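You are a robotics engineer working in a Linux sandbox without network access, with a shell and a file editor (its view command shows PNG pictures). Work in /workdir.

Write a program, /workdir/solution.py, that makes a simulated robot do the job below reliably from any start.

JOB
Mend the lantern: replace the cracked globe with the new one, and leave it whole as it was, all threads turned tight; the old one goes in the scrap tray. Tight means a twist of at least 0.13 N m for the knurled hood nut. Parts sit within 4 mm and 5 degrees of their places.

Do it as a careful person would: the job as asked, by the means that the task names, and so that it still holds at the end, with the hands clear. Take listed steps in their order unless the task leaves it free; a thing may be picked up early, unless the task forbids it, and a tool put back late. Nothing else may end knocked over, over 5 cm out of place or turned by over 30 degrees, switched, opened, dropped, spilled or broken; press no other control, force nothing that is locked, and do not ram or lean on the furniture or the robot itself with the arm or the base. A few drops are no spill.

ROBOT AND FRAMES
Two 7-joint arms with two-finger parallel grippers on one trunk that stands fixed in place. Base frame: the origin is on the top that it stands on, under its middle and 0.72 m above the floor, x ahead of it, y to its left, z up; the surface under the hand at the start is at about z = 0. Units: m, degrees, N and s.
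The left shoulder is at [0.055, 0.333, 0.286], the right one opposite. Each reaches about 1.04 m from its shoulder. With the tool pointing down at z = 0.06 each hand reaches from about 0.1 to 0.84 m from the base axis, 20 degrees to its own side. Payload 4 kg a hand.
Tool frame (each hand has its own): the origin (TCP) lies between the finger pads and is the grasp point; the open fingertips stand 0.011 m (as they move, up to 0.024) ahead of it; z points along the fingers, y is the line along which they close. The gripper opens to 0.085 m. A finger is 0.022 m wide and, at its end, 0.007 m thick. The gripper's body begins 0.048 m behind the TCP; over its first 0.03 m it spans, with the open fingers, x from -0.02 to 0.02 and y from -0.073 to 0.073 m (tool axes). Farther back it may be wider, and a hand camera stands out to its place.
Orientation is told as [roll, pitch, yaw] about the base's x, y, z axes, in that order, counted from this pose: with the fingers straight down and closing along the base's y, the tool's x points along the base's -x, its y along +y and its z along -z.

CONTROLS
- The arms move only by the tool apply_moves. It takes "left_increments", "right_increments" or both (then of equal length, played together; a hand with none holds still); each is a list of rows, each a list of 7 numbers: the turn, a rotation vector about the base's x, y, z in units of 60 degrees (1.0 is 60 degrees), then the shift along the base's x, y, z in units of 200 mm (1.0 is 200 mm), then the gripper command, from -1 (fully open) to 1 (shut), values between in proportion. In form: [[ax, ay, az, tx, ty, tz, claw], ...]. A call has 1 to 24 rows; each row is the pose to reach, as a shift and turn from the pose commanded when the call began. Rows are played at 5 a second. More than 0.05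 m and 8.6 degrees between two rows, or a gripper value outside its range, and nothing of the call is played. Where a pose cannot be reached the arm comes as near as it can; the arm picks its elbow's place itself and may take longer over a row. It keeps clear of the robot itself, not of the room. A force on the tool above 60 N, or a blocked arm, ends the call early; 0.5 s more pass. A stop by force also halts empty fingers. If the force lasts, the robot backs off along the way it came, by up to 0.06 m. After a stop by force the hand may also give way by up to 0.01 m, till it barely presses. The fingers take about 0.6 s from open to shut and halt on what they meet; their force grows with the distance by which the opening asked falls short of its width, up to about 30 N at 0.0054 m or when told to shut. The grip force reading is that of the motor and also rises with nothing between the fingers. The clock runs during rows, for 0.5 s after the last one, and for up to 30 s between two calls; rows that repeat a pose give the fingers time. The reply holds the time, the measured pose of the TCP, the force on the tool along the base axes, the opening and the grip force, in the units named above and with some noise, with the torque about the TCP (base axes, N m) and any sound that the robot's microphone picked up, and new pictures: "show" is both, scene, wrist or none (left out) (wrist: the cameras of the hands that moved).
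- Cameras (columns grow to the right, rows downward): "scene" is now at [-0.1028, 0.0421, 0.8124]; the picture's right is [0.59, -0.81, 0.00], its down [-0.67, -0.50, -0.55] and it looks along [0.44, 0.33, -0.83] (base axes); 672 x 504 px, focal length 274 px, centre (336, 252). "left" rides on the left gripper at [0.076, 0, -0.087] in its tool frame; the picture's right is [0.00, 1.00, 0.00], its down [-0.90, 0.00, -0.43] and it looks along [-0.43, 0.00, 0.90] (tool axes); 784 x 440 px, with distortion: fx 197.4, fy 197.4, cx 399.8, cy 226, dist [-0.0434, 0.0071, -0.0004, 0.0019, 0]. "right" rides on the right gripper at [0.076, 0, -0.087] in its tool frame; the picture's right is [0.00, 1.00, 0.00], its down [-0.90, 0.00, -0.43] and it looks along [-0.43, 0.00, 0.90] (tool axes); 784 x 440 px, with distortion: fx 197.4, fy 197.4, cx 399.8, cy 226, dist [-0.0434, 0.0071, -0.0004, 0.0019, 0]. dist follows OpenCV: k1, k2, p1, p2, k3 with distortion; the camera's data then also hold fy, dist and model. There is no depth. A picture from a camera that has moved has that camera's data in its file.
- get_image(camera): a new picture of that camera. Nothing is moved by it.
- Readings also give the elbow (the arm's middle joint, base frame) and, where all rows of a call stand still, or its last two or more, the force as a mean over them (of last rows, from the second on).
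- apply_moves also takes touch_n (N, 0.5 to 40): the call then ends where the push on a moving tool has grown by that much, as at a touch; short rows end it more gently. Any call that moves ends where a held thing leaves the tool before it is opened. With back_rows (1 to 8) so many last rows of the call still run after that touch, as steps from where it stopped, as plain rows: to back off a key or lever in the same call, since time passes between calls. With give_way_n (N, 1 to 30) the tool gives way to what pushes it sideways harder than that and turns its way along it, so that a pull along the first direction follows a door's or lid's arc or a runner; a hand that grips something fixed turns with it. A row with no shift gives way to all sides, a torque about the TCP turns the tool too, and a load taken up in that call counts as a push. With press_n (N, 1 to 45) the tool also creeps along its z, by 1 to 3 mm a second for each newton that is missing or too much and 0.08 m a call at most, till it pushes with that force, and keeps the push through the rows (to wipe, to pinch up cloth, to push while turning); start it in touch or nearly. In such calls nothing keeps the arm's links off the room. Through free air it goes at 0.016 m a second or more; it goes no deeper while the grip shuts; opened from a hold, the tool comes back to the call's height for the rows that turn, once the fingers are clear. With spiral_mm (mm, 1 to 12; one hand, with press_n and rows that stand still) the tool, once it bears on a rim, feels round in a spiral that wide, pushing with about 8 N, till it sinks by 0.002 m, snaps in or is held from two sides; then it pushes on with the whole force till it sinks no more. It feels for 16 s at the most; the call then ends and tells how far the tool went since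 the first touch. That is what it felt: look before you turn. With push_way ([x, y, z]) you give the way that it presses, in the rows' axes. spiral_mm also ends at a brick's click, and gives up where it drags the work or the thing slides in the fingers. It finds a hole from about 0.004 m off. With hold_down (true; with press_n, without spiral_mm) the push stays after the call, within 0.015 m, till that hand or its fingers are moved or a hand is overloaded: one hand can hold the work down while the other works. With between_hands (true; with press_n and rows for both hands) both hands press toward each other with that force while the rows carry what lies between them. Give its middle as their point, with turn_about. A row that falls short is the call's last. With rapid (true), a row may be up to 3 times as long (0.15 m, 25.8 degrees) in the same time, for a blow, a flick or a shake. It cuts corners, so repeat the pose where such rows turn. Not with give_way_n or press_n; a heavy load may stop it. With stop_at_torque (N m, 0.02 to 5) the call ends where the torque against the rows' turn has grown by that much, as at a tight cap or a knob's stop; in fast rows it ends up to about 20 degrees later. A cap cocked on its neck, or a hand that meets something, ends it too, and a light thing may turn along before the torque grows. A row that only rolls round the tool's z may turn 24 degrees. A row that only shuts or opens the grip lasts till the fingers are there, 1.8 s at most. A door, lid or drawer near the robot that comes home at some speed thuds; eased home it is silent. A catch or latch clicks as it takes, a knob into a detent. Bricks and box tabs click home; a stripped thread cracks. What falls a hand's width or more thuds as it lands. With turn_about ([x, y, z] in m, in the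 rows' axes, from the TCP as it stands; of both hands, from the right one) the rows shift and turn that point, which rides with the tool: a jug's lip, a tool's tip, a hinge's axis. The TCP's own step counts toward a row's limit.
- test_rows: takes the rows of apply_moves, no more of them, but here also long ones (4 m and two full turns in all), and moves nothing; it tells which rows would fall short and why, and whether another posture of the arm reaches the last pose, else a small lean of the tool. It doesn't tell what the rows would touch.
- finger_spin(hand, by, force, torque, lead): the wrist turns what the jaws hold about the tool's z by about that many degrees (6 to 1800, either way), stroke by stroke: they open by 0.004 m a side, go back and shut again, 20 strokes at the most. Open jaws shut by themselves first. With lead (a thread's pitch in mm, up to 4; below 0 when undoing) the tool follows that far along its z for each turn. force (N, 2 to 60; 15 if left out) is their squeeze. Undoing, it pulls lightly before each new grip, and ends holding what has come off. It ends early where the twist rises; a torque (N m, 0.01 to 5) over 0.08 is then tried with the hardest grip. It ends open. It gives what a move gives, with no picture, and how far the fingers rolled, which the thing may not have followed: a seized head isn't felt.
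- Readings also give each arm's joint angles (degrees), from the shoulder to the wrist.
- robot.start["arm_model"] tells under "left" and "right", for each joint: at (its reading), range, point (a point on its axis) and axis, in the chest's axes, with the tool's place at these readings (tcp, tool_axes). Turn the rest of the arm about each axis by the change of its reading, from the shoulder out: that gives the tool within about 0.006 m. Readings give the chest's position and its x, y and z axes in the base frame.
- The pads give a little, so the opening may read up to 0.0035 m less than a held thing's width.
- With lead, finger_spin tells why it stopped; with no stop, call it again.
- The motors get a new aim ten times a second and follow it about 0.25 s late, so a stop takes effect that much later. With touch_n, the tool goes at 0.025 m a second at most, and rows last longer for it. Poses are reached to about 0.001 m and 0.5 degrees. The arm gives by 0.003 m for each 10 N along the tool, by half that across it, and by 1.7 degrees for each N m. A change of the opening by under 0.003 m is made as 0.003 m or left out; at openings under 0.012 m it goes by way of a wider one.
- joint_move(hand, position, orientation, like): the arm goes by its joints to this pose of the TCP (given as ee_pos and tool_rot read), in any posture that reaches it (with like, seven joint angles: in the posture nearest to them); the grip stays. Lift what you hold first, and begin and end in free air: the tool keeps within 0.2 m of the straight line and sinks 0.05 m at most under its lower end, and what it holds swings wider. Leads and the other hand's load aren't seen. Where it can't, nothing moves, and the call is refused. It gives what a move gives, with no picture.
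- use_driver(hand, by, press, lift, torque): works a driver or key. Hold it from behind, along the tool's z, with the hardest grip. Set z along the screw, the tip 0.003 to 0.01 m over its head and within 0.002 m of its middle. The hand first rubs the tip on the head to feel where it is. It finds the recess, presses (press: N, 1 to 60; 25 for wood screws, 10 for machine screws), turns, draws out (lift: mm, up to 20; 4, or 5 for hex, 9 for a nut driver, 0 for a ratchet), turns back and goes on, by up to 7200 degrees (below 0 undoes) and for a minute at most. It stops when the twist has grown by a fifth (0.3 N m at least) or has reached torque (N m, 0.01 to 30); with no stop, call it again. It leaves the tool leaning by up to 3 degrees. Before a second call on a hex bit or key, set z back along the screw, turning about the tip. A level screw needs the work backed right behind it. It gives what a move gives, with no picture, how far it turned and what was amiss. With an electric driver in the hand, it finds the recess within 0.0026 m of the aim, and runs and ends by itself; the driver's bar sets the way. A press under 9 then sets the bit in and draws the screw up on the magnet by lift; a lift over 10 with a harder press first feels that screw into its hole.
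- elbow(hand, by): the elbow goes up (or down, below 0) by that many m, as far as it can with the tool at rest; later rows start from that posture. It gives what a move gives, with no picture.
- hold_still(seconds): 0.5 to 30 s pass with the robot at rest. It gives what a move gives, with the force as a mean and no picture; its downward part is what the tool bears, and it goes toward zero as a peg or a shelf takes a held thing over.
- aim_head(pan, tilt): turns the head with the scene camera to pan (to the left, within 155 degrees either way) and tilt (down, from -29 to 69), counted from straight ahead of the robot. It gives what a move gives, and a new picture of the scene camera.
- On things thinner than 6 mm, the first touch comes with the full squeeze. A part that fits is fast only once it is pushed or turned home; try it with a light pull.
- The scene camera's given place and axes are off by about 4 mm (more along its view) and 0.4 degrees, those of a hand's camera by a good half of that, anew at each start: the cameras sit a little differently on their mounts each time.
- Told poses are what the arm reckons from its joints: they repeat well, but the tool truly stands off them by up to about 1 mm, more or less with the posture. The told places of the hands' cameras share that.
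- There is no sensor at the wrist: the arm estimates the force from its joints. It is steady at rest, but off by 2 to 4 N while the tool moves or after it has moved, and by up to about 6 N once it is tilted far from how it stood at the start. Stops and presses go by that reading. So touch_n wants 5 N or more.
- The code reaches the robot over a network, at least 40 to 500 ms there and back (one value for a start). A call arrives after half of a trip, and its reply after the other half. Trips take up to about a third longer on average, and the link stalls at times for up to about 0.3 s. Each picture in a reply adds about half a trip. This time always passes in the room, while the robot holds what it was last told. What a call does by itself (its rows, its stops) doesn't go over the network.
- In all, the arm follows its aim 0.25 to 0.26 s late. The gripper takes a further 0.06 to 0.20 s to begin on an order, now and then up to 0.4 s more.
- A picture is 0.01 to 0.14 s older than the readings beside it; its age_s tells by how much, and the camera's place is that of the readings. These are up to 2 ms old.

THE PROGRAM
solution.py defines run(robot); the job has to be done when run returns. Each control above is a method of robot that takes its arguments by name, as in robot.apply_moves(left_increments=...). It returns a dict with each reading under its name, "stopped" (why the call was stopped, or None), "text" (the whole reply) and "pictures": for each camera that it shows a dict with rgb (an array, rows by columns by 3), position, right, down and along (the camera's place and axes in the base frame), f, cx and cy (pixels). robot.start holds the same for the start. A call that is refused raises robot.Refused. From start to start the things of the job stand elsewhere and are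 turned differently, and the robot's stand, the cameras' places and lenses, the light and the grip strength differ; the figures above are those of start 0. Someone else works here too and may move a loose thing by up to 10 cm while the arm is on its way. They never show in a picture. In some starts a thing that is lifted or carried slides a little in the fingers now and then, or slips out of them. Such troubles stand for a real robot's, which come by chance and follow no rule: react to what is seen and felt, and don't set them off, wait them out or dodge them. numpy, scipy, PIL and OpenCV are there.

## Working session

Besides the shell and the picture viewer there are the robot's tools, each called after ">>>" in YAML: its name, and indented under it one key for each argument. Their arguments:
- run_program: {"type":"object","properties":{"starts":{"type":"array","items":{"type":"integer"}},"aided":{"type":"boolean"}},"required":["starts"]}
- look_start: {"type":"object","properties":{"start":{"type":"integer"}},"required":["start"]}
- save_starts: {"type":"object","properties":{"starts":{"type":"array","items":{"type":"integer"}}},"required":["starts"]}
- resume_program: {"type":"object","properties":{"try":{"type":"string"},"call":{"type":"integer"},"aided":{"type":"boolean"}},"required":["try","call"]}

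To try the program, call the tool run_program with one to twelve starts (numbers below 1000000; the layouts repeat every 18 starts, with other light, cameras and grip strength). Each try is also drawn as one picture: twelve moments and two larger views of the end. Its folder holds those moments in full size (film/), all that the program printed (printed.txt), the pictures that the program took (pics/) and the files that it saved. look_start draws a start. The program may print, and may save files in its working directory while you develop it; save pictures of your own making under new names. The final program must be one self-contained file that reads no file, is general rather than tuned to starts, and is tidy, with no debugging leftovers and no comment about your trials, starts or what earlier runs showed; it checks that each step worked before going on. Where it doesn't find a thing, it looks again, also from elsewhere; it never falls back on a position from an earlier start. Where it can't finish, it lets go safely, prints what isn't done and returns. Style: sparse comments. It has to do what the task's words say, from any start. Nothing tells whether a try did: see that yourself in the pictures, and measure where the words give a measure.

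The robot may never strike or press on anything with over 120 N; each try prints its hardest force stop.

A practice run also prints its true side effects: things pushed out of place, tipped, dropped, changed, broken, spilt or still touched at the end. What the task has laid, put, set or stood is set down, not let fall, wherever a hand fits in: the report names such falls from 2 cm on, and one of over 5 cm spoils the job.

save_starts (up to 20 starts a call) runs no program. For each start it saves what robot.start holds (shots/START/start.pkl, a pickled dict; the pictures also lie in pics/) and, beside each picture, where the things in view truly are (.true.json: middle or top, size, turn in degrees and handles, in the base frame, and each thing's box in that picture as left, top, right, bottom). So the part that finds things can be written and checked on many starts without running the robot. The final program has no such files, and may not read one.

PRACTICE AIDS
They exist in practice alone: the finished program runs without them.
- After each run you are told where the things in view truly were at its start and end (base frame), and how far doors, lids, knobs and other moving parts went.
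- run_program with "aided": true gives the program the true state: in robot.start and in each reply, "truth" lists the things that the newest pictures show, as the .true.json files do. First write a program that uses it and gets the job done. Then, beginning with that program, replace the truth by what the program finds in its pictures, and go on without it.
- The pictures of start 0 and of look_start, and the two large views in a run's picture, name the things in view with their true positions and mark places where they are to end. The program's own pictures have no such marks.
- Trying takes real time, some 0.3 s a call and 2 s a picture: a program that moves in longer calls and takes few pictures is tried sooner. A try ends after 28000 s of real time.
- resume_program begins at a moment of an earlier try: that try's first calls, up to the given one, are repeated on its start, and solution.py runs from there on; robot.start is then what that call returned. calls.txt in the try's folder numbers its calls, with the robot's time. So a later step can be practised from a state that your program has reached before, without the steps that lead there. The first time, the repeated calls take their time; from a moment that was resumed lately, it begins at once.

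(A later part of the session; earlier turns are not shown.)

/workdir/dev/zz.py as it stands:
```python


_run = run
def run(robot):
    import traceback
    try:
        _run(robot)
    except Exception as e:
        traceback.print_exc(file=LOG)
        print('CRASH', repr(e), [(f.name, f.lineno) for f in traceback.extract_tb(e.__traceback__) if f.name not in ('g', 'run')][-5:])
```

View /tmp/a.png

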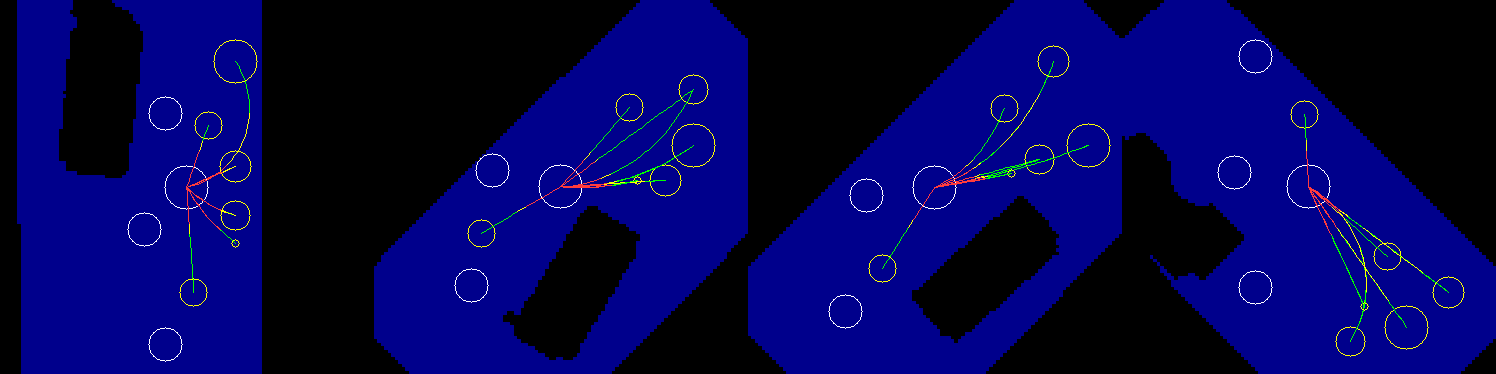

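```bash
cd /workdir && ls src dev runs | head -100 && cat mk.sh && wc -l src/*
```

```text
dev:
base.py
crop.py
dbg.py
drops.py
e1.py
e10.py
e11.py
e12.py
e13.py
e2.py
e3.py
e4.py
e5.py
e6.py
e7.py
e8.py
e9.py
ed.py
fix4.npy
geo.py
hunt_test.py
lg.py
lib.py
mc.py
mont.py
polar.py
polar2.py
prof.py
s1.py
sim.py
sup.py
t1.py
t2.py
t3.py
t4.py
t5.py
vis0.py
vm.py
zz.py

runs:
002_start0
003_start0
004_start0
005_start12
005_start4
006_start12
006_start4
007_start4
008_start4
009_start4
010_start4
012_start4
013_start4
014_start4
015_start4
016_start4
017_start4
018_start0
018_start1
018_start4
018_start5
018_start7
018_start8
019_start0
019_start1
019_start5
019_start8
020_start0
020_start1
020_start4
020_start5
020_start7
020_start8
021_start0
021_start1
021_start4
021_start5
021_start7
021_start8
022_start0
022_start8
023_start37
023_start38
023_start39
023_start41
023_start42
023_start43
023_start45
023_start46
023_start47
023_start49
024_start50
024_start51
024_start52
024_start53
024_start54
024_start55
024_start56
#!/bin/bash
# mk.sh [extra files]: builds solution.py from src/ plus extras
cd /workdir; if [ $# -gt 0 ]; then cat src/*.py "$@" dev/zz.py > solution.py; else cat src/*.py > solution.py; fi; python -m py_compile solution.py && wc -l solution.py
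   77 src/a_head.py
   53 src/b_view.py
  240 src/c_fit.py
  178 src/d_arm.py
  204 src/e_bench.py
  733 src/f_job.py
 1485 total
```

```bash
cd /workdir && cat src/a_head.py src/b_view.py src/c_fit.py
```

```text
"""Replace the cracked globe of a storm lantern and put the lantern together again."""
from contextlib import suppress
from dataclasses import dataclass, replace

import cv2
import numpy as np
from scipy import ndimage
from scipy.optimize import least_squares
from scipy.signal import fftconvolve
from scipy.spatial import cKDTree
from scipy.spatial.transform import Rotation

UP = np.array([0.0, 0.0, 1.0])
FINGERS_DOWN = np.diag([-1.0, 1.0, -1.0])
CAMERA_IN_TOOL = np.array([0.076, 0.0, -0.087])
FULL_OPEN = 0.085
ROD_TOP = 0.221
TRAY_FLOOR = 0.004


class Trouble(Exception):
    """A step that did not work."""


def unit(v):
    return v / np.linalg.norm(v, axis=-1, keepdims=True)


def dist(a, b):
    return float(np.linalg.norm(np.subtract(a[:2], b[:2])))


def wrap(degrees):
    return (degrees + 180) % 360 - 180


def heading(degrees):
    a = np.radians(degrees)
    return np.stack([np.cos(a), np.sin(a), np.zeros_like(a)], -1)


def bearing(v):
    return float(np.degrees(np.arctan2(v[1], v[0])))


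def at_height(p, z):
    return np.array([p[0], p[1], z])


def turned(rotvec):
    return Rotation.from_rotvec(rotvec, degrees=True).as_matrix()


def turn_between(a, b):
    return Rotation.from_matrix(b @ a.T).as_rotvec(degrees=True)


def attitude(yaw, lean=0.0):
    """Tool axes with the wrist leaning toward `yaw`; the camera is on the opposite side."""
    return Rotation.from_euler('yz', [lean, yaw], degrees=True).as_matrix() @ FINGERS_DOWN


def tilt_of(axis):
    return float(np.degrees(np.arccos(np.clip(axis[2], -1, 1))))


def tipped(axis):
    """The shortest turn that takes the vertical to `axis`."""
    return turned(unit(np.cross(UP, axis) + [1e-9, 0, 0]) * tilt_of(axis))


def row_counts(poses, step, turn):
    """How many rows of this length and turn it takes to get to each of the poses."""
    return np.cumsum([0] + [max(np.linalg.norm(q - p) / step, np.linalg.norm(turn_between(R, B)) / turn, 1e-6)
                            for (p, R), (q, B) in zip(poses, poses[1:])])


class View:
    """A picture and the camera that took it."""

    def __init__(self, picture, mount=np.zeros(6)):
        self.picture = picture
        self.image = cv2.GaussianBlur(picture['rgb'].astype(np.float32), (0, 0), 0.6)
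        told = np.array([picture['right'], picture['down'], picture['along']]).T
        self.told_axes = Rotation.from_matrix(told).as_matrix()
        self.hidden = np.zeros(self.image.shape[:2], np.uint8)
        self.remount(mount)

    def remount(self, mount):
        self.eye = self.picture['position'] + self.told_axes @ mount[:3]
        self.axes = self.told_axes @ turned(mount[3:])

    def project(self, points):
        pic = self.picture
        d = (np.asarray(points, float) - self.eye) @ self.axes
        depth = np.maximum(d[..., 2], 1e-4)
        x, y = np.clip(d[..., 0] / depth, -9, 9), np.clip(d[..., 1] / depth, -9, 9)
        k1, k2, p1, p2, k3 = pic.get('dist', np.zeros(5))
        r2 = x * x + y * y
        k = 1 + r2 * (k1 + r2 * (k2 + r2 * k3))
        u = x * k + 2 * p1 * x * y + p2 * (r2 + 2 * x * x)
        v = y * k + p1 * (r2 + 2 * y * y) + 2 * p2 * x * y
        return np.stack([pic['cx'] + pic['f'] * u, pic['cy'] + pic.get('fy', pic['f']) * v], -1)

    def sample(self, pixels, image=None, how=cv2.INTER_CUBIC):
        pixels = np.atleast_2d(pixels[..., 0]).astype(np.float32), np.atleast_2d(pixels[..., 1]).astype(np.float32)
        return cv2.remap(self.image if image is None else image, *pixels, how)

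    def shows(self, pixels):
        rows, columns = self.hidden.shape
        inside = np.all((pixels > 2) & (pixels < [columns - 3, rows - 3]), -1)
        return inside & (self.sample(pixels, self.hidden, cv2.INTER_NEAREST).reshape(inside.shape) == 0)

    def colours(self, points):
        return self.sample(self.project(points), how=cv2.INTER_LINEAR).reshape(*np.shape(points))


def plane(centre, half, step):
    """A level square of points; rows run along y and columns along x."""
    n = int(round(half / step))
    x, y = np.meshgrid(np.arange(-n, n + 1) * step, np.arange(-n, n + 1) * step)
    return np.asarray(centre) + np.stack([x, y, np.zeros_like(x)], -1)


def circle(foot, axis, radius, height, count=120):
    a = unit(np.cross([0.0, 1.0, 0.0], axis))
    spokes = heading(np.arange(count) * 360.0 / count)[:, :2] @ [a, np.cross(axis, a)]
    return foot + height * axis + radius * spokes


def is_bench(c):
    return (c[..., 2] > 1.16 * c[..., 0]) & (c[..., 2] > 1.02 * c[..., 1]) & (c[..., 1] > c[..., 0]) & (c[..., 2] > 40)


def is_yellow(c):
    return (c[..., 2] < 0.5 * c[..., 0]) & (c[..., 1] > 0.66 * c[..., 0]) & (c[..., 1] < 0.92 * c[..., 0]) & (c[..., 0] > 140)


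def is_brass(c):
    return (c[..., 2] < 0.68 * c[..., 0]) & (c[..., 1] > 0.62 * c[..., 0]) & (c[..., 1] < 0.97 * c[..., 0]) & (c[..., 0] > 60)


def is_red(c):
    return (c[..., 0] > 1.6 * c[..., 1]) & (c[..., 0] > 1.5 * c[..., 2]) & (c[..., 0] > 50)


def is_steel(c):
    return (c.min(-1) > 0.76 * c.max(-1)) & (c[..., 0] > 100)


def is_glass(c):
    return (c[..., 2] > 0.57 * c[..., 0]) & (c[..., 2] > 40)


@dataclass(frozen=True)
class Grip:
    """The TCP stands `offset`, in tool axes, from this height on a part's axis; the tool leans against that axis."""
    height: float
    lean: float = 0.0
    offset: tuple = (0.0, 0.0, 0.0)


@dataclass(frozen=True)
class Part:
    """A round part of the lantern. Heights count from its foot."""
    name: str
    seat: float         # height of its foot on the lantern
    height: float
    radius: float
    rings: tuple        # (radius, height, edge); edge 1: lighter inside, -1: darker inside, 0: any change
    face: tuple         # (radius, height, colour test) of a circle on its surface
    grips: tuple
    spare_grips: tuple  # for cramped or far places on the bench
    width: float        # opening when held
    opening: float      # opening on the way in
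    bore: float         # height of the opening that has to be lined up
    entry: float        # how far above its seat that opening comes into play
    play: float
    carry: float = 0.03  # height at which its foot is carried
    window: float = 1.0  # radius of the opening on top through which its lower rings are seen
    telltale: int = 0    # the ring that tells it from the part below it


def either_way(height, lean, offset=(0.0, 0.0, 0.0)):
    return Grip(height, lean, offset), Grip(height, -lean, offset)


RING_PINCHES = ((0, 0.0383, -0.0145), (0, -0.0383, -0.0145))
NUT = Part('hood nut', seat=0.213, height=0.0165, radius=0.012, rings=((0.012, 0.0108, 1),), face=(0.006, 0.014, is_brass),
           grips=(Grip(0.026),), spare_grips=either_way(0.0065, 25, (0, 0, -0.0243)),
           width=0.023, opening=0.045, bore=0.0, entry=0.008, play=0.001)
HOOD = Part('hood', seat=0.177, height=0.036, radius=0.064, rings=((0.064, 0.001, 0), (0.0037, 0.036, -1)), face=(0.05, 0.008, is_brass),
            grips=(Grip(0.0445),), spare_grips=either_way(0.025, 28, (0, 0, -0.021)),
            width=0.0517, opening=0.072, bore=0.035, entry=0.01, play=0.001)
BAFFLE = Part('heat baffle', seat=0.173, height=0.036, radius=0.045,
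              rings=((0.045, 0.003, 1), (0.0125, 0.036, 1), (0.0057, 0.036, -1)), face=(0.037, 0.004, is_steel),
              grips=(Grip(0.0415),), spare_grips=either_way(0.019, 28, (0, 0, -0.0243)),
              width=0.0239, opening=0.048, bore=0.003, entry=0.047, play=0.001, telltale=1)
GUARD = Part('globe guard', seat=0.09, height=0.083, radius=0.047,
             rings=((0.0467, 0.0825, 1), (0.0335, 0.083, -1), (0.0436, 0.0, -1)), face=(0.04, 0.083, is_steel),
             grips=tuple(Grip(0.081, 35, pinch) for pinch in RING_PINCHES),
             spare_grips=tuple(Grip(0.081, lean, pinch) for pinch in RING_PINCHES for lean in (0, -30)),
             width=0.0157, opening=0.025, bore=0.0, entry=0.082, play=0.002, window=0.031)
OLD_GLOBE = Part('cracked globe', seat=0.09, height=0.078, radius=0.0405,
                 rings=((0.0405, 0.078, 1), (0.0375, 0.078, -1), (0.0375, 0.0, -1)), face=(0.039, 0.078, is_glass),
                 grips=either_way(0.065, 35), spare_grips=(Grip(0.065), Grip(0.065, 55)),
                 width=0.08, opening=FULL_OPEN, bore=0.0, entry=0.012, play=0.002, carry=0.045)
NEW_GLOBE = replace(OLD_GLOBE, name='new globe', face=(0.02, 0.03, is_glass))
PLATE = replace(OLD_GLOBE, name='globe plate', height=0.0, rings=((0.05, 0.0, 0),), face=(0.043, 0.0, is_glass))

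STANDING = np.array([0.004, 0.004, 0.0006, 0.05, 0.05, 0.15])
LOOSE = np.array([0.004, 0.004, 0.004, 4.0, 4.0, 0.15])
PINNED = np.array([0.0001, 0.0001, 0.0001, 0.01, 0.01, 0.15])


@dataclass
class Sighting:
    foot: np.ndarray
    axis: np.ndarray
    support: float


def finger_reach(width):
    return 0.011 + np.sqrt(0.05715 ** 2 - (width / 2 - 0.0054) ** 2) - 0.0435


def mask_gripper(view, p, R, width):
    """Marks the pixels that the hand's own gripper hides."""
    def slab(x, y0, y1, z):
        return [[sx * x, y, z] for sx in (-1, 1) for y in (y0, y1)]

    tip, gap = finger_reach(width), width / 2
    solids = [slab(0.0115, gap - 0.0005, gap + 0.008, tip) + slab(0.0115, gap - 0.0005, gap + 0.01, tip - 0.038),
              slab(0.012, gap + 0.004, gap + 0.012, tip - 0.024) + slab(0.014, gap + 0.003, gap + 0.03, tip - 0.056),
              slab(0.02, gap + 0.001, gap + 0.013, tip - 0.04) + slab(0.02, 0.006, 0.02, -0.07),
              slab(0.014, gap + 0.015, gap + 0.031, tip - 0.052) + slab(0.016, 0.045, 0.075, -0.085),
              slab(0.018, 0.0, 0.02, -0.052) + slab(0.035, 0.0, 0.045, -0.085)]
    view.hidden = np.zeros(view.image.shape[:2], np.uint8)
    for solid in solids:
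        for side in (-1, 1):
            outline = view.project(p + np.multiply(solid, [1, side, 1]) @ R.T)
            cv2.fillConvexPoly(view.hidden, cv2.convexHull(outline.round().astype(np.int32)), 1)


def trace(view, points, reach, edge, unhidden=True):
    """Finds the edge near a closed curve: its pixels, normals, and which are found and visible."""
    pixels = view.project(points)
    along = np.roll(pixels, -1, 0) - np.roll(pixels, 1, 0)
    normal = unit(along[:, ::-1] * [1, -1] + 1e-9)
    normal *= np.sign(np.sum(normal * (pixels - pixels.mean(0))))
    steps = np.arange(-reach - 1, reach + 1.01, 0.25)
    profile = view.sample(pixels[:, None] + steps[:, None] * normal[:, None])
    change, steps = profile[:, :-4] - profile[:, 4:], steps[2:-2]
    strength = edge * change @ [1.0, 0.5, 0.1] if edge else np.linalg.norm(change, axis=-1)
    k = np.argmax(strength * (1 - 0.3 * (steps / (reach + 1)) ** 2), 1).clip(1, len(steps) - 2)
    a, b, c = (strength[np.arange(len(k)), k + i] for i in (-1, 0, 1))
    offset = steps[k] + 0.25 * np.clip(0.5 * (a - c) / np.minimum(a - 2 * b + c, -1e-6), -1, 1)
    visible = view.shows(pixels) & unhidden
    return pixels + offset[:, None] * normal, normal, visible & (b > 4) & (np.abs(offset) < reach), visible


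def adjust(misses, slack, x, scale):
    """Robust least squares on pixel misses, with `slack` as the spread expected of each unknown."""
    def cost(x):
        e = misses(x)
        return np.r_[np.sign(e) * scale * np.sqrt(np.log1p((e / scale) ** 2)), 0.5 * x / slack]
    return least_squares(cost, x, x_scale=slack, max_nfev=15).x


def fit_part(views, part, foot, axis=UP, slack=STANDING, reaches=(5, 3, 1.5, 1.5)):
    """Fits the part's rings to the pictures, starting from a rough pose."""
    pairs = [(view, ring) for view in views for ring in part.rings]
    pivot = part.rings[0][1]

    def pose(x):
        tilted = turned([x[3], x[4], 0]) @ axis
        return foot + x[:3] + pivot * (axis - tilted), tilted

    def outline(x, ring):
        return circle(*pose(x), ring[0], ring[1], 120 if ring[0] > 0.02 else 60)

    def unhidden(x, view, ring):
        base, up = pose(x)
        points = outline(x, ring)
        rays = view.eye - points
        crossings = points + rays * ((part.height - ring[1]) / (rays @ up))[:, None]
        return (np.linalg.norm(crossings - base - part.height * up, axis=1) < part.window) | (ring[1] > 0)

    def misses(x):
        return np.concatenate([(np.sum((view.project(outline(x, ring)) - pixels) * normal, 1) + x[5] * (ring[2] or 1))[found]
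                               for (view, ring), (pixels, normal, found, _) in zip(pairs, marks)])

    x = np.zeros(6)
    for reach in reaches:
        marks = [trace(view, outline(x, ring), reach, ring[2], unhidden(x, view, ring)) for view, ring in pairs]
        x = adjust(misses, slack, x, max(0.3, reach / 5))
    visible = sum(mark[3].sum() for mark in marks)
    support = np.sum(np.abs(misses(x)) < 0.6) / max(visible, 25 * len(views))
    radius, height, has_colour = part.face
    face = circle(*pose(x), radius, height, 40)
    matches = np.concatenate([has_colour(view.colours(face))[view.shows(view.project(face))] for view in views])
    return Sighting(*pose(x), float(support) if matches.sum() > 0.6 * len(matches) else 0.0)


def ring_scores(view, points, radius, step):
    """How well a ring of this radius is outlined round each of the points of a plane."""
    colours = view.colours(points)
    gx, gy = (cv2.Sobel(colours, cv2.CV_32F, *order) / 8 for order in ((1, 0), (0, 1)))
    field = np.sum((gx + 1j * gy) ** 2, -1) / (np.sum(gx ** 2 + gy ** 2, -1) + 12)
    field *= view.shows(view.project(points))
    x, y, _ = np.moveaxis(plane(np.zeros(3), radius + 3 * step, step), -1, 0)
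    weight = np.exp(-0.5 * ((np.hypot(x, y) - radius) / (0.8 * step)) ** 2)
    return fftconvolve(field, weight * np.exp(-2j * np.arctan2(y, x)) / weight.sum(), 'same').real


def search_part(views, part, near, within, step=0.0015, slack=STANDING):
    """The upright places round `near` that look most like the part, best first."""
    radius, height, _ = part.rings[0]
    points = plane(near + height * UP, within + radius + 3 * step, step)
    score = sum((ring_scores(view, points, radius, step) for view in views), np.zeros(points.shape[:2]))
    score[np.linalg.norm(points[..., :2] - near[:2], axis=-1) > within] = -np.inf
    peaks = np.argwhere((score == ndimage.maximum_filter(score, 9)) & (score > 0.15))
    peaks = sorted(map(tuple, peaks), key=lambda peak: -score[peak])[:6]
    sightings = [fit_part(views, part, points[peak] - height * UP, slack=slack, reaches=(3, 1.5, 1.5)) for peak in peaks]
    return sorted(sightings, key=lambda sighting: -sighting.support)


def calibrate(views, foot):
    """The camera's mounting error and the hood's place, from several views of the hood's rim."""
    radius, height, edge = HOOD.rings[0]
    slack = np.array([0.003, 0.003, 0.008, 0.3, 0.3, 0.3, 0.006, 0.006, 0.2])

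    def rim(x):
        for view in views:
            view.remount(x[:6])
        return circle(foot + [x[6], x[7], 0], UP, radius, height)

    def misses(x):
        points = rim(x)
        return np.concatenate([(np.sum((view.project(points) - pixels) * normal, 1) + x[8])[found]
                               for view, (pixels, normal, found, _) in zip(views, marks)])

    x = np.zeros(9)
    for reach in (12, 6, 3, 1.5, 1.5):
        points = rim(x)
        marks = [trace(view, points, reach, edge) for view in views]
        x = adjust(misses, slack, x, max(0.3, reach / 5))
    support = np.sum(np.abs(misses(x)) < 0.6) / (120 * len(views))
    return x[:6], Sighting(foot + [x[6], x[7], 0], UP, support)


def sight_rod(view, top):
    """How far the rod's brass tip lies to the side of `top`: that direction and the distance, or None."""
    step, across = 0.0002, unit(np.cross(UP, view.eye - top))
    steps = np.arange(-70, 71) * step
    colours = view.colours(top + steps[:, None] * across - np.linspace(0.001, 0.006, 6)[:, None, None] * UP)
    brass = np.mean((colours[..., 0] - colours[..., 2]) / (colours[..., 0] + colours[..., 2] + 20), 0)
    peak = np.argmax(ndimage.uniform_filter1d(brass, 25))
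    ends = []
    for way in (-1, 1):
        run = brass[peak::way][:35]
        inside = np.median(run[:10])
        level = (inside + run.min()) / 2
        k = np.argmax(run < level)
        if k == 0 or inside < 0.1 or inside - run.min() < 0.12:
            return None
        ends.append(steps[peak] + way * step * (k - (level - run[k]) / (run[k - 1] - run[k])))
    return (across[:2], np.mean(ends)) if 0.004 < ends[1] - ends[0] < 0.0085 else None
```

```bash
cd /workdir && cat src/d_arm.py src/e_bench.py
```

```text
class Link:
    """The robot with its newest readings."""

    def __init__(self, robot):
        self.robot, self.readings = robot, dict(robot.start)

    def call(self, control, **arguments):
        try:
            reply = getattr(self.robot, control)(**arguments)
        except self.robot.Refused as refusal:
            raise Trouble(f'{control} was refused: {refusal}') from None
        self.readings.update(reply)
        return reply


class Arm:
    """One arm: its kinematic model, its readings and its plain moves."""

    def __init__(self, link, side):
        self.link, self.side = link, side
        model, chest = link.readings['arm_model'][side], np.array(link.readings['chest position'])
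        self.zero, self.limits = np.array(model['at']), np.array(model['range'])
        self.pivots, self.hinges = np.array(model['point']) + chest, np.array(model['axis'])
        self.zero_pose = np.array(model['tcp']) + chest, np.array(model['tool_axes']).T
        self.base, self.handedness = at_height(self.pivots[0], 0), 1 if side == 'left' else -1
        self.mount = np.zeros(6)
        self.claw = 1 - 2 * min(self.width, FULL_OPEN) / FULL_OPEN

    def reading(self, name):
        return np.array(self.link.readings[f'{self.side}_{name}'], float)

    @property
    def p(self):
        return self.reading('ee_pos')

    @property
    def R(self):
        return Rotation.from_euler('xyz', self.reading('tool_rot'), degrees=True).as_matrix() @ FINGERS_DOWN

    @property
    def pose(self):
        return self.p, self.R

    @property
    def width(self):
        return float(self.reading('grip_width'))

    @property
    def joints(self):
        return self.reading('joint angles')

    def forward(self, joints):
        """The tool's pose, and a point and the direction of each joint's axis."""
        R, t, points, hinges = np.eye(3), np.zeros(3), [], []
        for turn, pivot, hinge in zip(turned(self.hinges * (joints - self.zero)[:, None]), self.pivots, self.hinges):
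            points.append(R @ pivot + t)
            hinges.append(R @ hinge)
            t, R = t + R @ (pivot - turn @ pivot), R @ turn
        return R @ self.zero_pose[0] + t, R @ self.zero_pose[1], np.array(points), np.array(hinges)

    def solve(self, p, R):
        """The elbow-up joint angles for a pose, or None."""
        azimuth = bearing(p - 0.31 * R[:, 2] - self.base)
        roll = wrap(azimuth + 90 - bearing(-R[:, 1])) * self.handedness
        joints = np.array([azimuth * self.hinges[0, 2], 20, 0, 100, 0, 60, roll])
        free = [0, 1, 3, 4, 5, 6]
        for _ in range(30):
            q, B, points, hinges = self.forward(joints)
            miss = np.r_[(p - q) / 0.3, np.radians(turn_between(B, R))]
            if np.abs(miss).max() < 1e-4:
                joints = wrap(joints)
                return joints if joints[3] > 0 and joints[5] > 0 else None
            J = np.c_[np.cross(hinges, q - points) / 0.3, hinges][free]
            step = np.degrees(np.linalg.solve(J @ J.T + 1e-4 * np.eye(6), J @ miss))
            joints[free] += step * min(1, 25 / np.abs(step).max())
        return None

    def joint_way(self, begin, end):
        """Joint angles on the joints' straight way between two poses, or None."""
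        first, last = self.solve(*begin), self.solve(*end)
        return None if first is None or last is None else np.linspace(first, last, 25)

    def take_way(self, way, step=0.035):
        """Follows a list of joint angles with the tool, pausing only at its lower end."""
        along = row_counts([self.forward(joints)[:2] for joints in way], step, 7.3)
        marks = np.linspace(0, along[-1], int(along[-1]) + 2)[1:]
        poses = [self.forward(joints)[:2] for joints in np.transpose([np.interp(marks, along, joint) for joint in way.T])]
        first = -(-len(poses) % 14) if poses[-1][0][2] > poses[0][0][2] else 0
        for k in range(first, len(poses), 14):
            self.raise_elbow()
            stopped = self.follow(poses[max(k, 0):k + 14])
            if stopped:
                return stopped
        return self.raise_elbow()

    def swing(self, p, R):
        way = self.joint_way(self.pose, (p, R))
        if way is None:
            raise Trouble(f'the {self.side} arm cannot reach a pose')
        return self.take_way(way)

    def raise_elbow(self):
        """The elbow wanders while the tool moves; this brings it back up."""
        joints = self.solve(self.p, self.R)
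        if joints is not None and np.linalg.norm(self.forward(joints)[2][3] - self.reading('elbow')) > 0.07:
            self.link.call('elbow', hand=self.side, by=0.3)

    def rows(self, rows, **options):
        """Plays (turn, shift) rows. Returns why the call stopped, or None."""
        increments = [[*map(float, turn / 60), *map(float, shift / 0.2), float(self.claw)] for turn, shift in rows]
        reply = self.link.call('apply_moves', **{f'{self.side}_increments': increments}, **options)
        if 'out of reach' in reply['text']:
            raise Trouble(f'the {self.side} arm fell short of a pose')
        return reply['stopped']

    def follow(self, poses, **options):
        """Goes through these poses, counting each call from the measured pose."""
        for k in range(0, len(poses), 20):
            p, R = self.p, self.R
            stopped = self.rows([(turn_between(R, B), q - p) for q, B in poses[k:k + 20]], **options)
            if stopped:
                return stopped
        return None

    def line(self, p, R=None, step=0.03, **options):
        start, begin = self.p, self.R
        turn = turn_between(begin, begin if R is None else R)
        count = int(np.ceil(max(np.linalg.norm(p - start) / step, np.linalg.norm(turn) / 7, 1)))
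        shares = np.arange(1, count + 1) / count
        return self.follow([(start + s * (p - start), turned(s * turn) @ begin) for s in shares], **options)

    def jump(self, p, R):
        """Goes to a pose in the elbow-up posture from any posture."""
        joints = self.solve(p, R)
        if joints is None:
            raise Trouble(f'the {self.side} arm cannot reach a pose')
        angles = Rotation.from_matrix(R @ FINGERS_DOWN).as_euler('xyz', degrees=True)
        self.link.call('joint_move', hand=self.side, position=p.tolist(), orientation=angles.tolist(), like=joints.tolist())

    def rise(self, by, step=0.02, **options):
        """Goes straight up, or down if `by` is below zero."""
        count = int(np.ceil(abs(by) / step))
        for first in range(0, count, 24):
            shifts = np.arange(1, min(24, count - first) + 1) * by / count
            stopped = self.rows([(np.zeros(3), shift * UP) for shift in shifts], **options)
            if stopped:
                return stopped
        return None

    def roll(self, by, lift=0.0, **options):
        count = int(np.ceil(abs(by) / 11.5))
        return self.rows([(s * by * UP, s * lift * UP) for s in np.arange(1, count + 1) / count], **options)

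    def settle(self, p, R, within=0.0004):
        """Lines up exactly. Friction swallows small steps, so each correction comes in afresh from one side."""
        outward = unit(at_height(p, 0) - self.base)
        back = 0.003 * (np.cross(UP, outward) + outward) + 0.006 * UP
        for _ in range(4):
            if dist(p, self.p) < within and abs(p[2] - self.p[2]) < 0.0015 and np.linalg.norm(turn_between(self.R, R)) < 0.6:
                return
            askew = np.linalg.norm(turn_between(self.R, R)) > 0.35
            self.follow([(p + s * back, R if askew else self.R) for s in (1, 1, 0.6, 0.25, 0, 0)])

    def grip(self, width):
        self.claw = 1 - 2 * width / FULL_OPEN
        return self.rows([(np.zeros(3), np.zeros(3))])

    def spin(self, by, **options):
        reply = self.link.call('finger_spin', hand=self.side, by=by, force=25, lead=float(np.sign(by)), **options)
        self.claw = 1 - 2 * self.width / FULL_OPEN
        return abs(reply['fingers rolled']), reply['stopped'] or ''

    def look(self):
        view = View(self.link.call('get_image', camera=self.side)['pictures'][self.side], self.mount)
        mask_gripper(view, self.p, self.R, self.width)
        return view


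def find_lantern(views):
    """Likely places of the lantern, from its round yellow hood, best first."""
    step, (radius, height, _) = 0.005, HOOD.rings[0]
    points = plane([0.1, 0, HOOD.seat + height], 0.9, step)
    r = np.linalg.norm(plane(np.zeros(3), 0.1, step), axis=-1)
    disc, border = (mask / mask.sum() for mask in (r < radius - 0.008, (r > radius + 0.012) & (r < 0.1)))
    score = sum(fftconvolve(is_yellow(view.colours(points)), disc - border, 'same').clip(0) ** 2 for view in views)
    peaks = np.argwhere((score == ndimage.maximum_filter(score, 15)) & (score > 0.25))
    return [at_height(points[peak], 0) for peak in sorted(map(tuple, peaks), key=lambda peak: -score[peak])[:3]]


def find_tray(views, near, within):
    """The middle of the red tray, from the view that shows its rim best."""
    step, best = 0.003, (0.025, None)
    points = plane(at_height(near, 0.027), within + 0.11, step)
    for view in views:
        red = cv2.morphologyEx(is_red(view.colours(points)).astype(np.uint8), cv2.MORPH_CLOSE, np.ones((5, 5)))
        for contour in cv2.findContours(red, cv2.RETR_EXTERNAL, cv2.CHAIN_APPROX_SIMPLE)[0]:
            middle, sides, _ = cv2.minAreaRect(contour)
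            middle = points[0, 0] + np.r_[middle, 0] * step
            miss = np.abs(np.sort(sides) * step - [0.14, 0.15]).sum() + 0.01 * dist(middle, view.eye) / view.eye[2]
            if miss < best[0] and cv2.contourArea(contour) > 0.7 * sides[0] * sides[1]:
                best = miss, at_height(middle, TRAY_FLOOR)
    return best[1]


def agreement(views, part, sighting, slack=STANDING):
    """The support of the two views that show the sighting best."""
    supports = sorted(fit_part([view], part, sighting.foot, sighting.axis, slack, (1.5,)).support for view in views)
    return np.mean(supports[-2:])


def find_on_bench(views, part, near, within, step=0.002, taken=()):
    """Where the part stands, away from the places that are `taken`."""
    best = (0.5, None)
    for sighting in search_part(views, part, near, within, step):
        support = agreement(views, part, sighting)
        if support > best[0] and all(dist(sighting.foot, foot) > 0.03 for foot in taken):
            best = support, at_height(sighting.foot, near[2])
    return best[1]


def find_on_lantern(views, part, centre):
    """Where the part stands on the lantern: in its place or caught higher up."""
    best, telltale = (0.4, None), replace(part, rings=(part.rings[part.telltale],))
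    for z in np.arange(part.seat, ROD_TOP + 0.003, 0.006):
        for sighting in search_part(views, part, at_height(centre, z), 0.014, slack=LOOSE)[:2]:
            support = agreement(views, part, sighting)
            if support > best[0] and tilt_of(sighting.axis) < 5 and agreement(views, telltale, sighting, PINNED) > 0.4:
                best = support, sighting.foot
    return at_height(best[1], part.seat) if best[1] is not None and best[1][2] < part.seat + 0.003 else best[1]


def bare_bench(view):
    """The pixels that show the bench's blue paint and not the robot's bluish mast."""
    blue = is_bench(view.image) & (view.hidden == 0)
    green = ndimage.uniform_filter(view.image[..., 1], 3) / (ndimage.uniform_filter(view.image[..., 0], 3) + 1)
    if blue.any():
        blue &= green > 0.91 * np.median(green[blue])
    return ndimage.binary_erosion(ndimage.binary_closing(blue, iterations=2), iterations=2).astype(np.uint8)


def large_patches(mask, least):
    labels, _ = ndimage.label(mask)
    return mask & (np.bincount(labels.ravel())[labels] >= least)


class Bench:
    """What is free on the bench and what stands in the way."""
    STEP, TALLEST = 0.01, 0.28
    MAST = ((-0.005, 0.055), (-0.06, 0.045), (-0.1, 0.045), (-0.14, 0.05), (-0.13, 0.08))

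    def __init__(self, arms):
        self.posts = {f'mast {k}': (np.array([x, 0, 0.2 * k]), radius, 0.2) for k, (x, radius) in enumerate(self.MAST)}
        self.posts.update({arm.side: (arm.base, 0.05, 0.33) for arm in arms})
        self.clutter = self.ground = self.room = self.inland = None

    def stand(self, name, foot, radius, height):
        self.posts[name] = (foot, radius, height)

    def survey(self, views, centre):
        """Carves out all the space through which some picture shows bare bench."""
        self.ground = plane(at_height(centre, 0), 0.7, self.STEP)
        bare = [bare_bench(view) for view in views]

        def seen_through(points):
            return sum(view.sample(view.project(points), mask, cv2.INTER_NEAREST) * (view.eye[2] > points[..., 2] + 0.05)
                       for view, mask in zip(views, bare))

        free = ndimage.binary_opening(seen_through(self.ground) >= 2)
        labels, _ = ndimage.label(free)
        sizes = np.bincount(labels[free])
        if not len(sizes):
            raise Trouble('the bench was not found')
        free = labels == np.argmax(sizes)
        hull = np.zeros(free.shape, np.uint8)
        cv2.fillConvexPoly(hull, cv2.convexHull(np.argwhere(free)[:, ::-1].astype(np.int32)), 1)
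        for foot, radius, _ in self.posts.values():
            free |= (np.linalg.norm(self.ground[..., :2] - foot[:2], axis=-1) < radius + 0.025) & (hull > 0)
        covered = large_patches(ndimage.binary_opening((hull > 0) & ~free, iterations=2), 60)
        solid, voxels = covered, []
        for z in np.arange(0.005, self.TALLEST, self.STEP):
            solid = solid & (seen_through(self.ground + z * UP) == 0)
            if z < 0.03:
                covered = solid
            voxels.append(self.ground[solid] + z * UP)
        self.room = ndimage.distance_transform_edt((hull > 0) & ~covered) * self.STEP
        self.inland = ndimage.distance_transform_edt(hull) * self.STEP
        self.clutter = cKDTree(np.vstack(voxels + [-UP[None]]))

    def gaps(self, spheres, ignore=()):
        """The gap between each sphere, given as x, y, z and radius, and anything known."""
        centres = spheres[..., :3]
        gaps = np.inf if self.clutter is None else self.clutter.query(centres, distance_upper_bound=0.1)[0] - 0.005
        for name, (foot, radius, height) in self.posts.items():
            if name not in ignore:
                beside = np.linalg.norm(centres[..., :2] - foot[:2], axis=-1) - radius
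                above = np.abs(centres[..., 2] - foot[2] - height / 2) - height / 2
                gaps = np.minimum(gaps, np.hypot(beside.clip(0), above.clip(0)))
        return gaps - spheres[..., 3]

    def arm_gap(self, arm, joints, solids, ignore=()):
        """The least gap of the forearm and of `solids`, given in tool axes, to anything known or the upper arm."""
        p, R, points, _ = arm.forward(joints)
        hand = np.c_[p + solids[:, :3] @ R.T, solids[:, 3]]
        forearm = np.c_[np.linspace(points[3], p - 0.31 * R[:, 2], 8), np.full(8, 0.048)]
        to_upper_arm = np.linalg.norm(hand[:, :3] - np.linspace(points[1], points[3], 12)[:, None], axis=-1) - hand[:, 3] - 0.06
        return min(self.gaps(np.vstack([hand, forearm]), ignore).min(), to_upper_arm.min())

    def lift_needed(self, spheres):
        """How far up the spheres must be so that they and all the space above them are free."""
        lifts = np.arange(0, 0.34, 0.01)
        raised = spheres + lifts[:, None, None] * [0, 0, 1, 0]
        blocked = (self.gaps(raised).min(1) < 0.015) | ((raised[..., 2] - raised[..., 3]).min(1) < 0.015)
        return lifts[blocked].max(initial=-0.01) + 0.01

    def from_edge(self, place):
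        column, row = np.round((place - self.ground[0, 0])[:2] / self.STEP).astype(int).clip(0, len(self.ground) - 1)
        return self.inland[row, column]

    def free_places(self, part, near):
        """Places where the part could stand, best first: roomy ones near `near`."""
        room = self.room - part.radius
        for name, (foot, radius, height) in self.posts.items():
            if name != part.name:
                room = np.minimum(room, np.linalg.norm(self.ground[..., :2] - foot[:2], axis=-1) - radius - part.radius - 0.02 * (height > 0.05))
        merit = np.minimum(room, 0.045) + 0.2 * np.minimum(self.inland, 0.2) - 0.12 * np.linalg.norm(self.ground[..., :2] - near[:2], axis=-1)
        places, merit = self.ground[::2, ::2][room[::2, ::2] > 0.015], merit[::2, ::2][room[::2, ::2] > 0.015]
        return list(places[np.argsort(-merit)])


def hand_spheres(width):
    y = width / 2
    pairs = [(0, y + 0.004, 0.008, 0.012), (0, y + 0.008, -0.015, 0.015), (0, y + 0.015, -0.04, 0.02),
             (0, 0.05, -0.07, 0.025), (0.058, 0.025, -0.17, 0.026)]
    singles = [(0, 0, -0.09, 0.04), (*CAMERA_IN_TOOL, 0.02)] + [(0, 0, z, 0.047) for z in np.arange(-0.13, -0.33, -0.04)]
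    return np.array(pairs + [(x, -y, z, r) for x, y, z, r in pairs] + singles)


def strain(joints):
    """0 for an easy posture, more toward the joints' ends, infinite beyond what is safe."""
    if joints is None:
        return np.inf
    _, shoulder, _, elbow, twist, wrist, roll = np.abs(joints)
    near_end = np.array([(shoulder - 80) / 30, (elbow - 134) / 9, (35 - elbow) / 20, (twist - 70) / 70,
                         (28 - wrist) / 20, (wrist - 103) / 11, (roll - 120) / 48]).clip(0)
    return np.inf if near_end.max() > 1 else float(np.sum(near_end ** 2) + roll / 600)


@dataclass
class Stance:
    """How the hand takes a part: the grip, and the yaw about the part's axis."""
    grip: Grip
    yaw: float
    axis: tuple = (0.0, 0.0, 1.0)
    cost: float = 0.0
    roll: float = 0.0   # of the wrist's last joint

    @property
    def R(self):
        return tipped(self.axis) @ attitude(self.yaw, self.grip.lean)

    def grip_point(self, foot):
        return foot + self.grip.height * np.array(self.axis) + self.R @ self.grip.offset

    def cost_with(self, roll):
        return self.cost + abs(self.roll - roll) / 150


def stances(arm, bench, part, foot, grips, ignore, habit, axis=UP):
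    """All the ways in which the arm can handle the part at this place; `habit` is preferred."""
    solids = hand_spheres(part.opening)
    for grip in grips:
        for turn in range(0, 360, 10 if grip.lean else 30):
            stance = Stance(grip, (habit.yaw if habit else bearing(foot - arm.base)) + turn, axis)
            postures = [arm.solve(stance.grip_point(foot) + lift * UP, stance.R) for lift in (0, 0.06, 0.16)]
            cost = max(map(strain, postures))
            if cost < np.inf:
                gap = min(bench.arm_gap(arm, joints, solids, ignore) for joints in postures)
                if gap > 0.004:
                    cost += 3 * max(0, 1 - gap / 0.04) ** 2 + (grip.lean < 0) + 3 * bool(habit and (turn or grip != habit.grip))
                    yield replace(stance, cost=cost, roll=postures[0][6])
```

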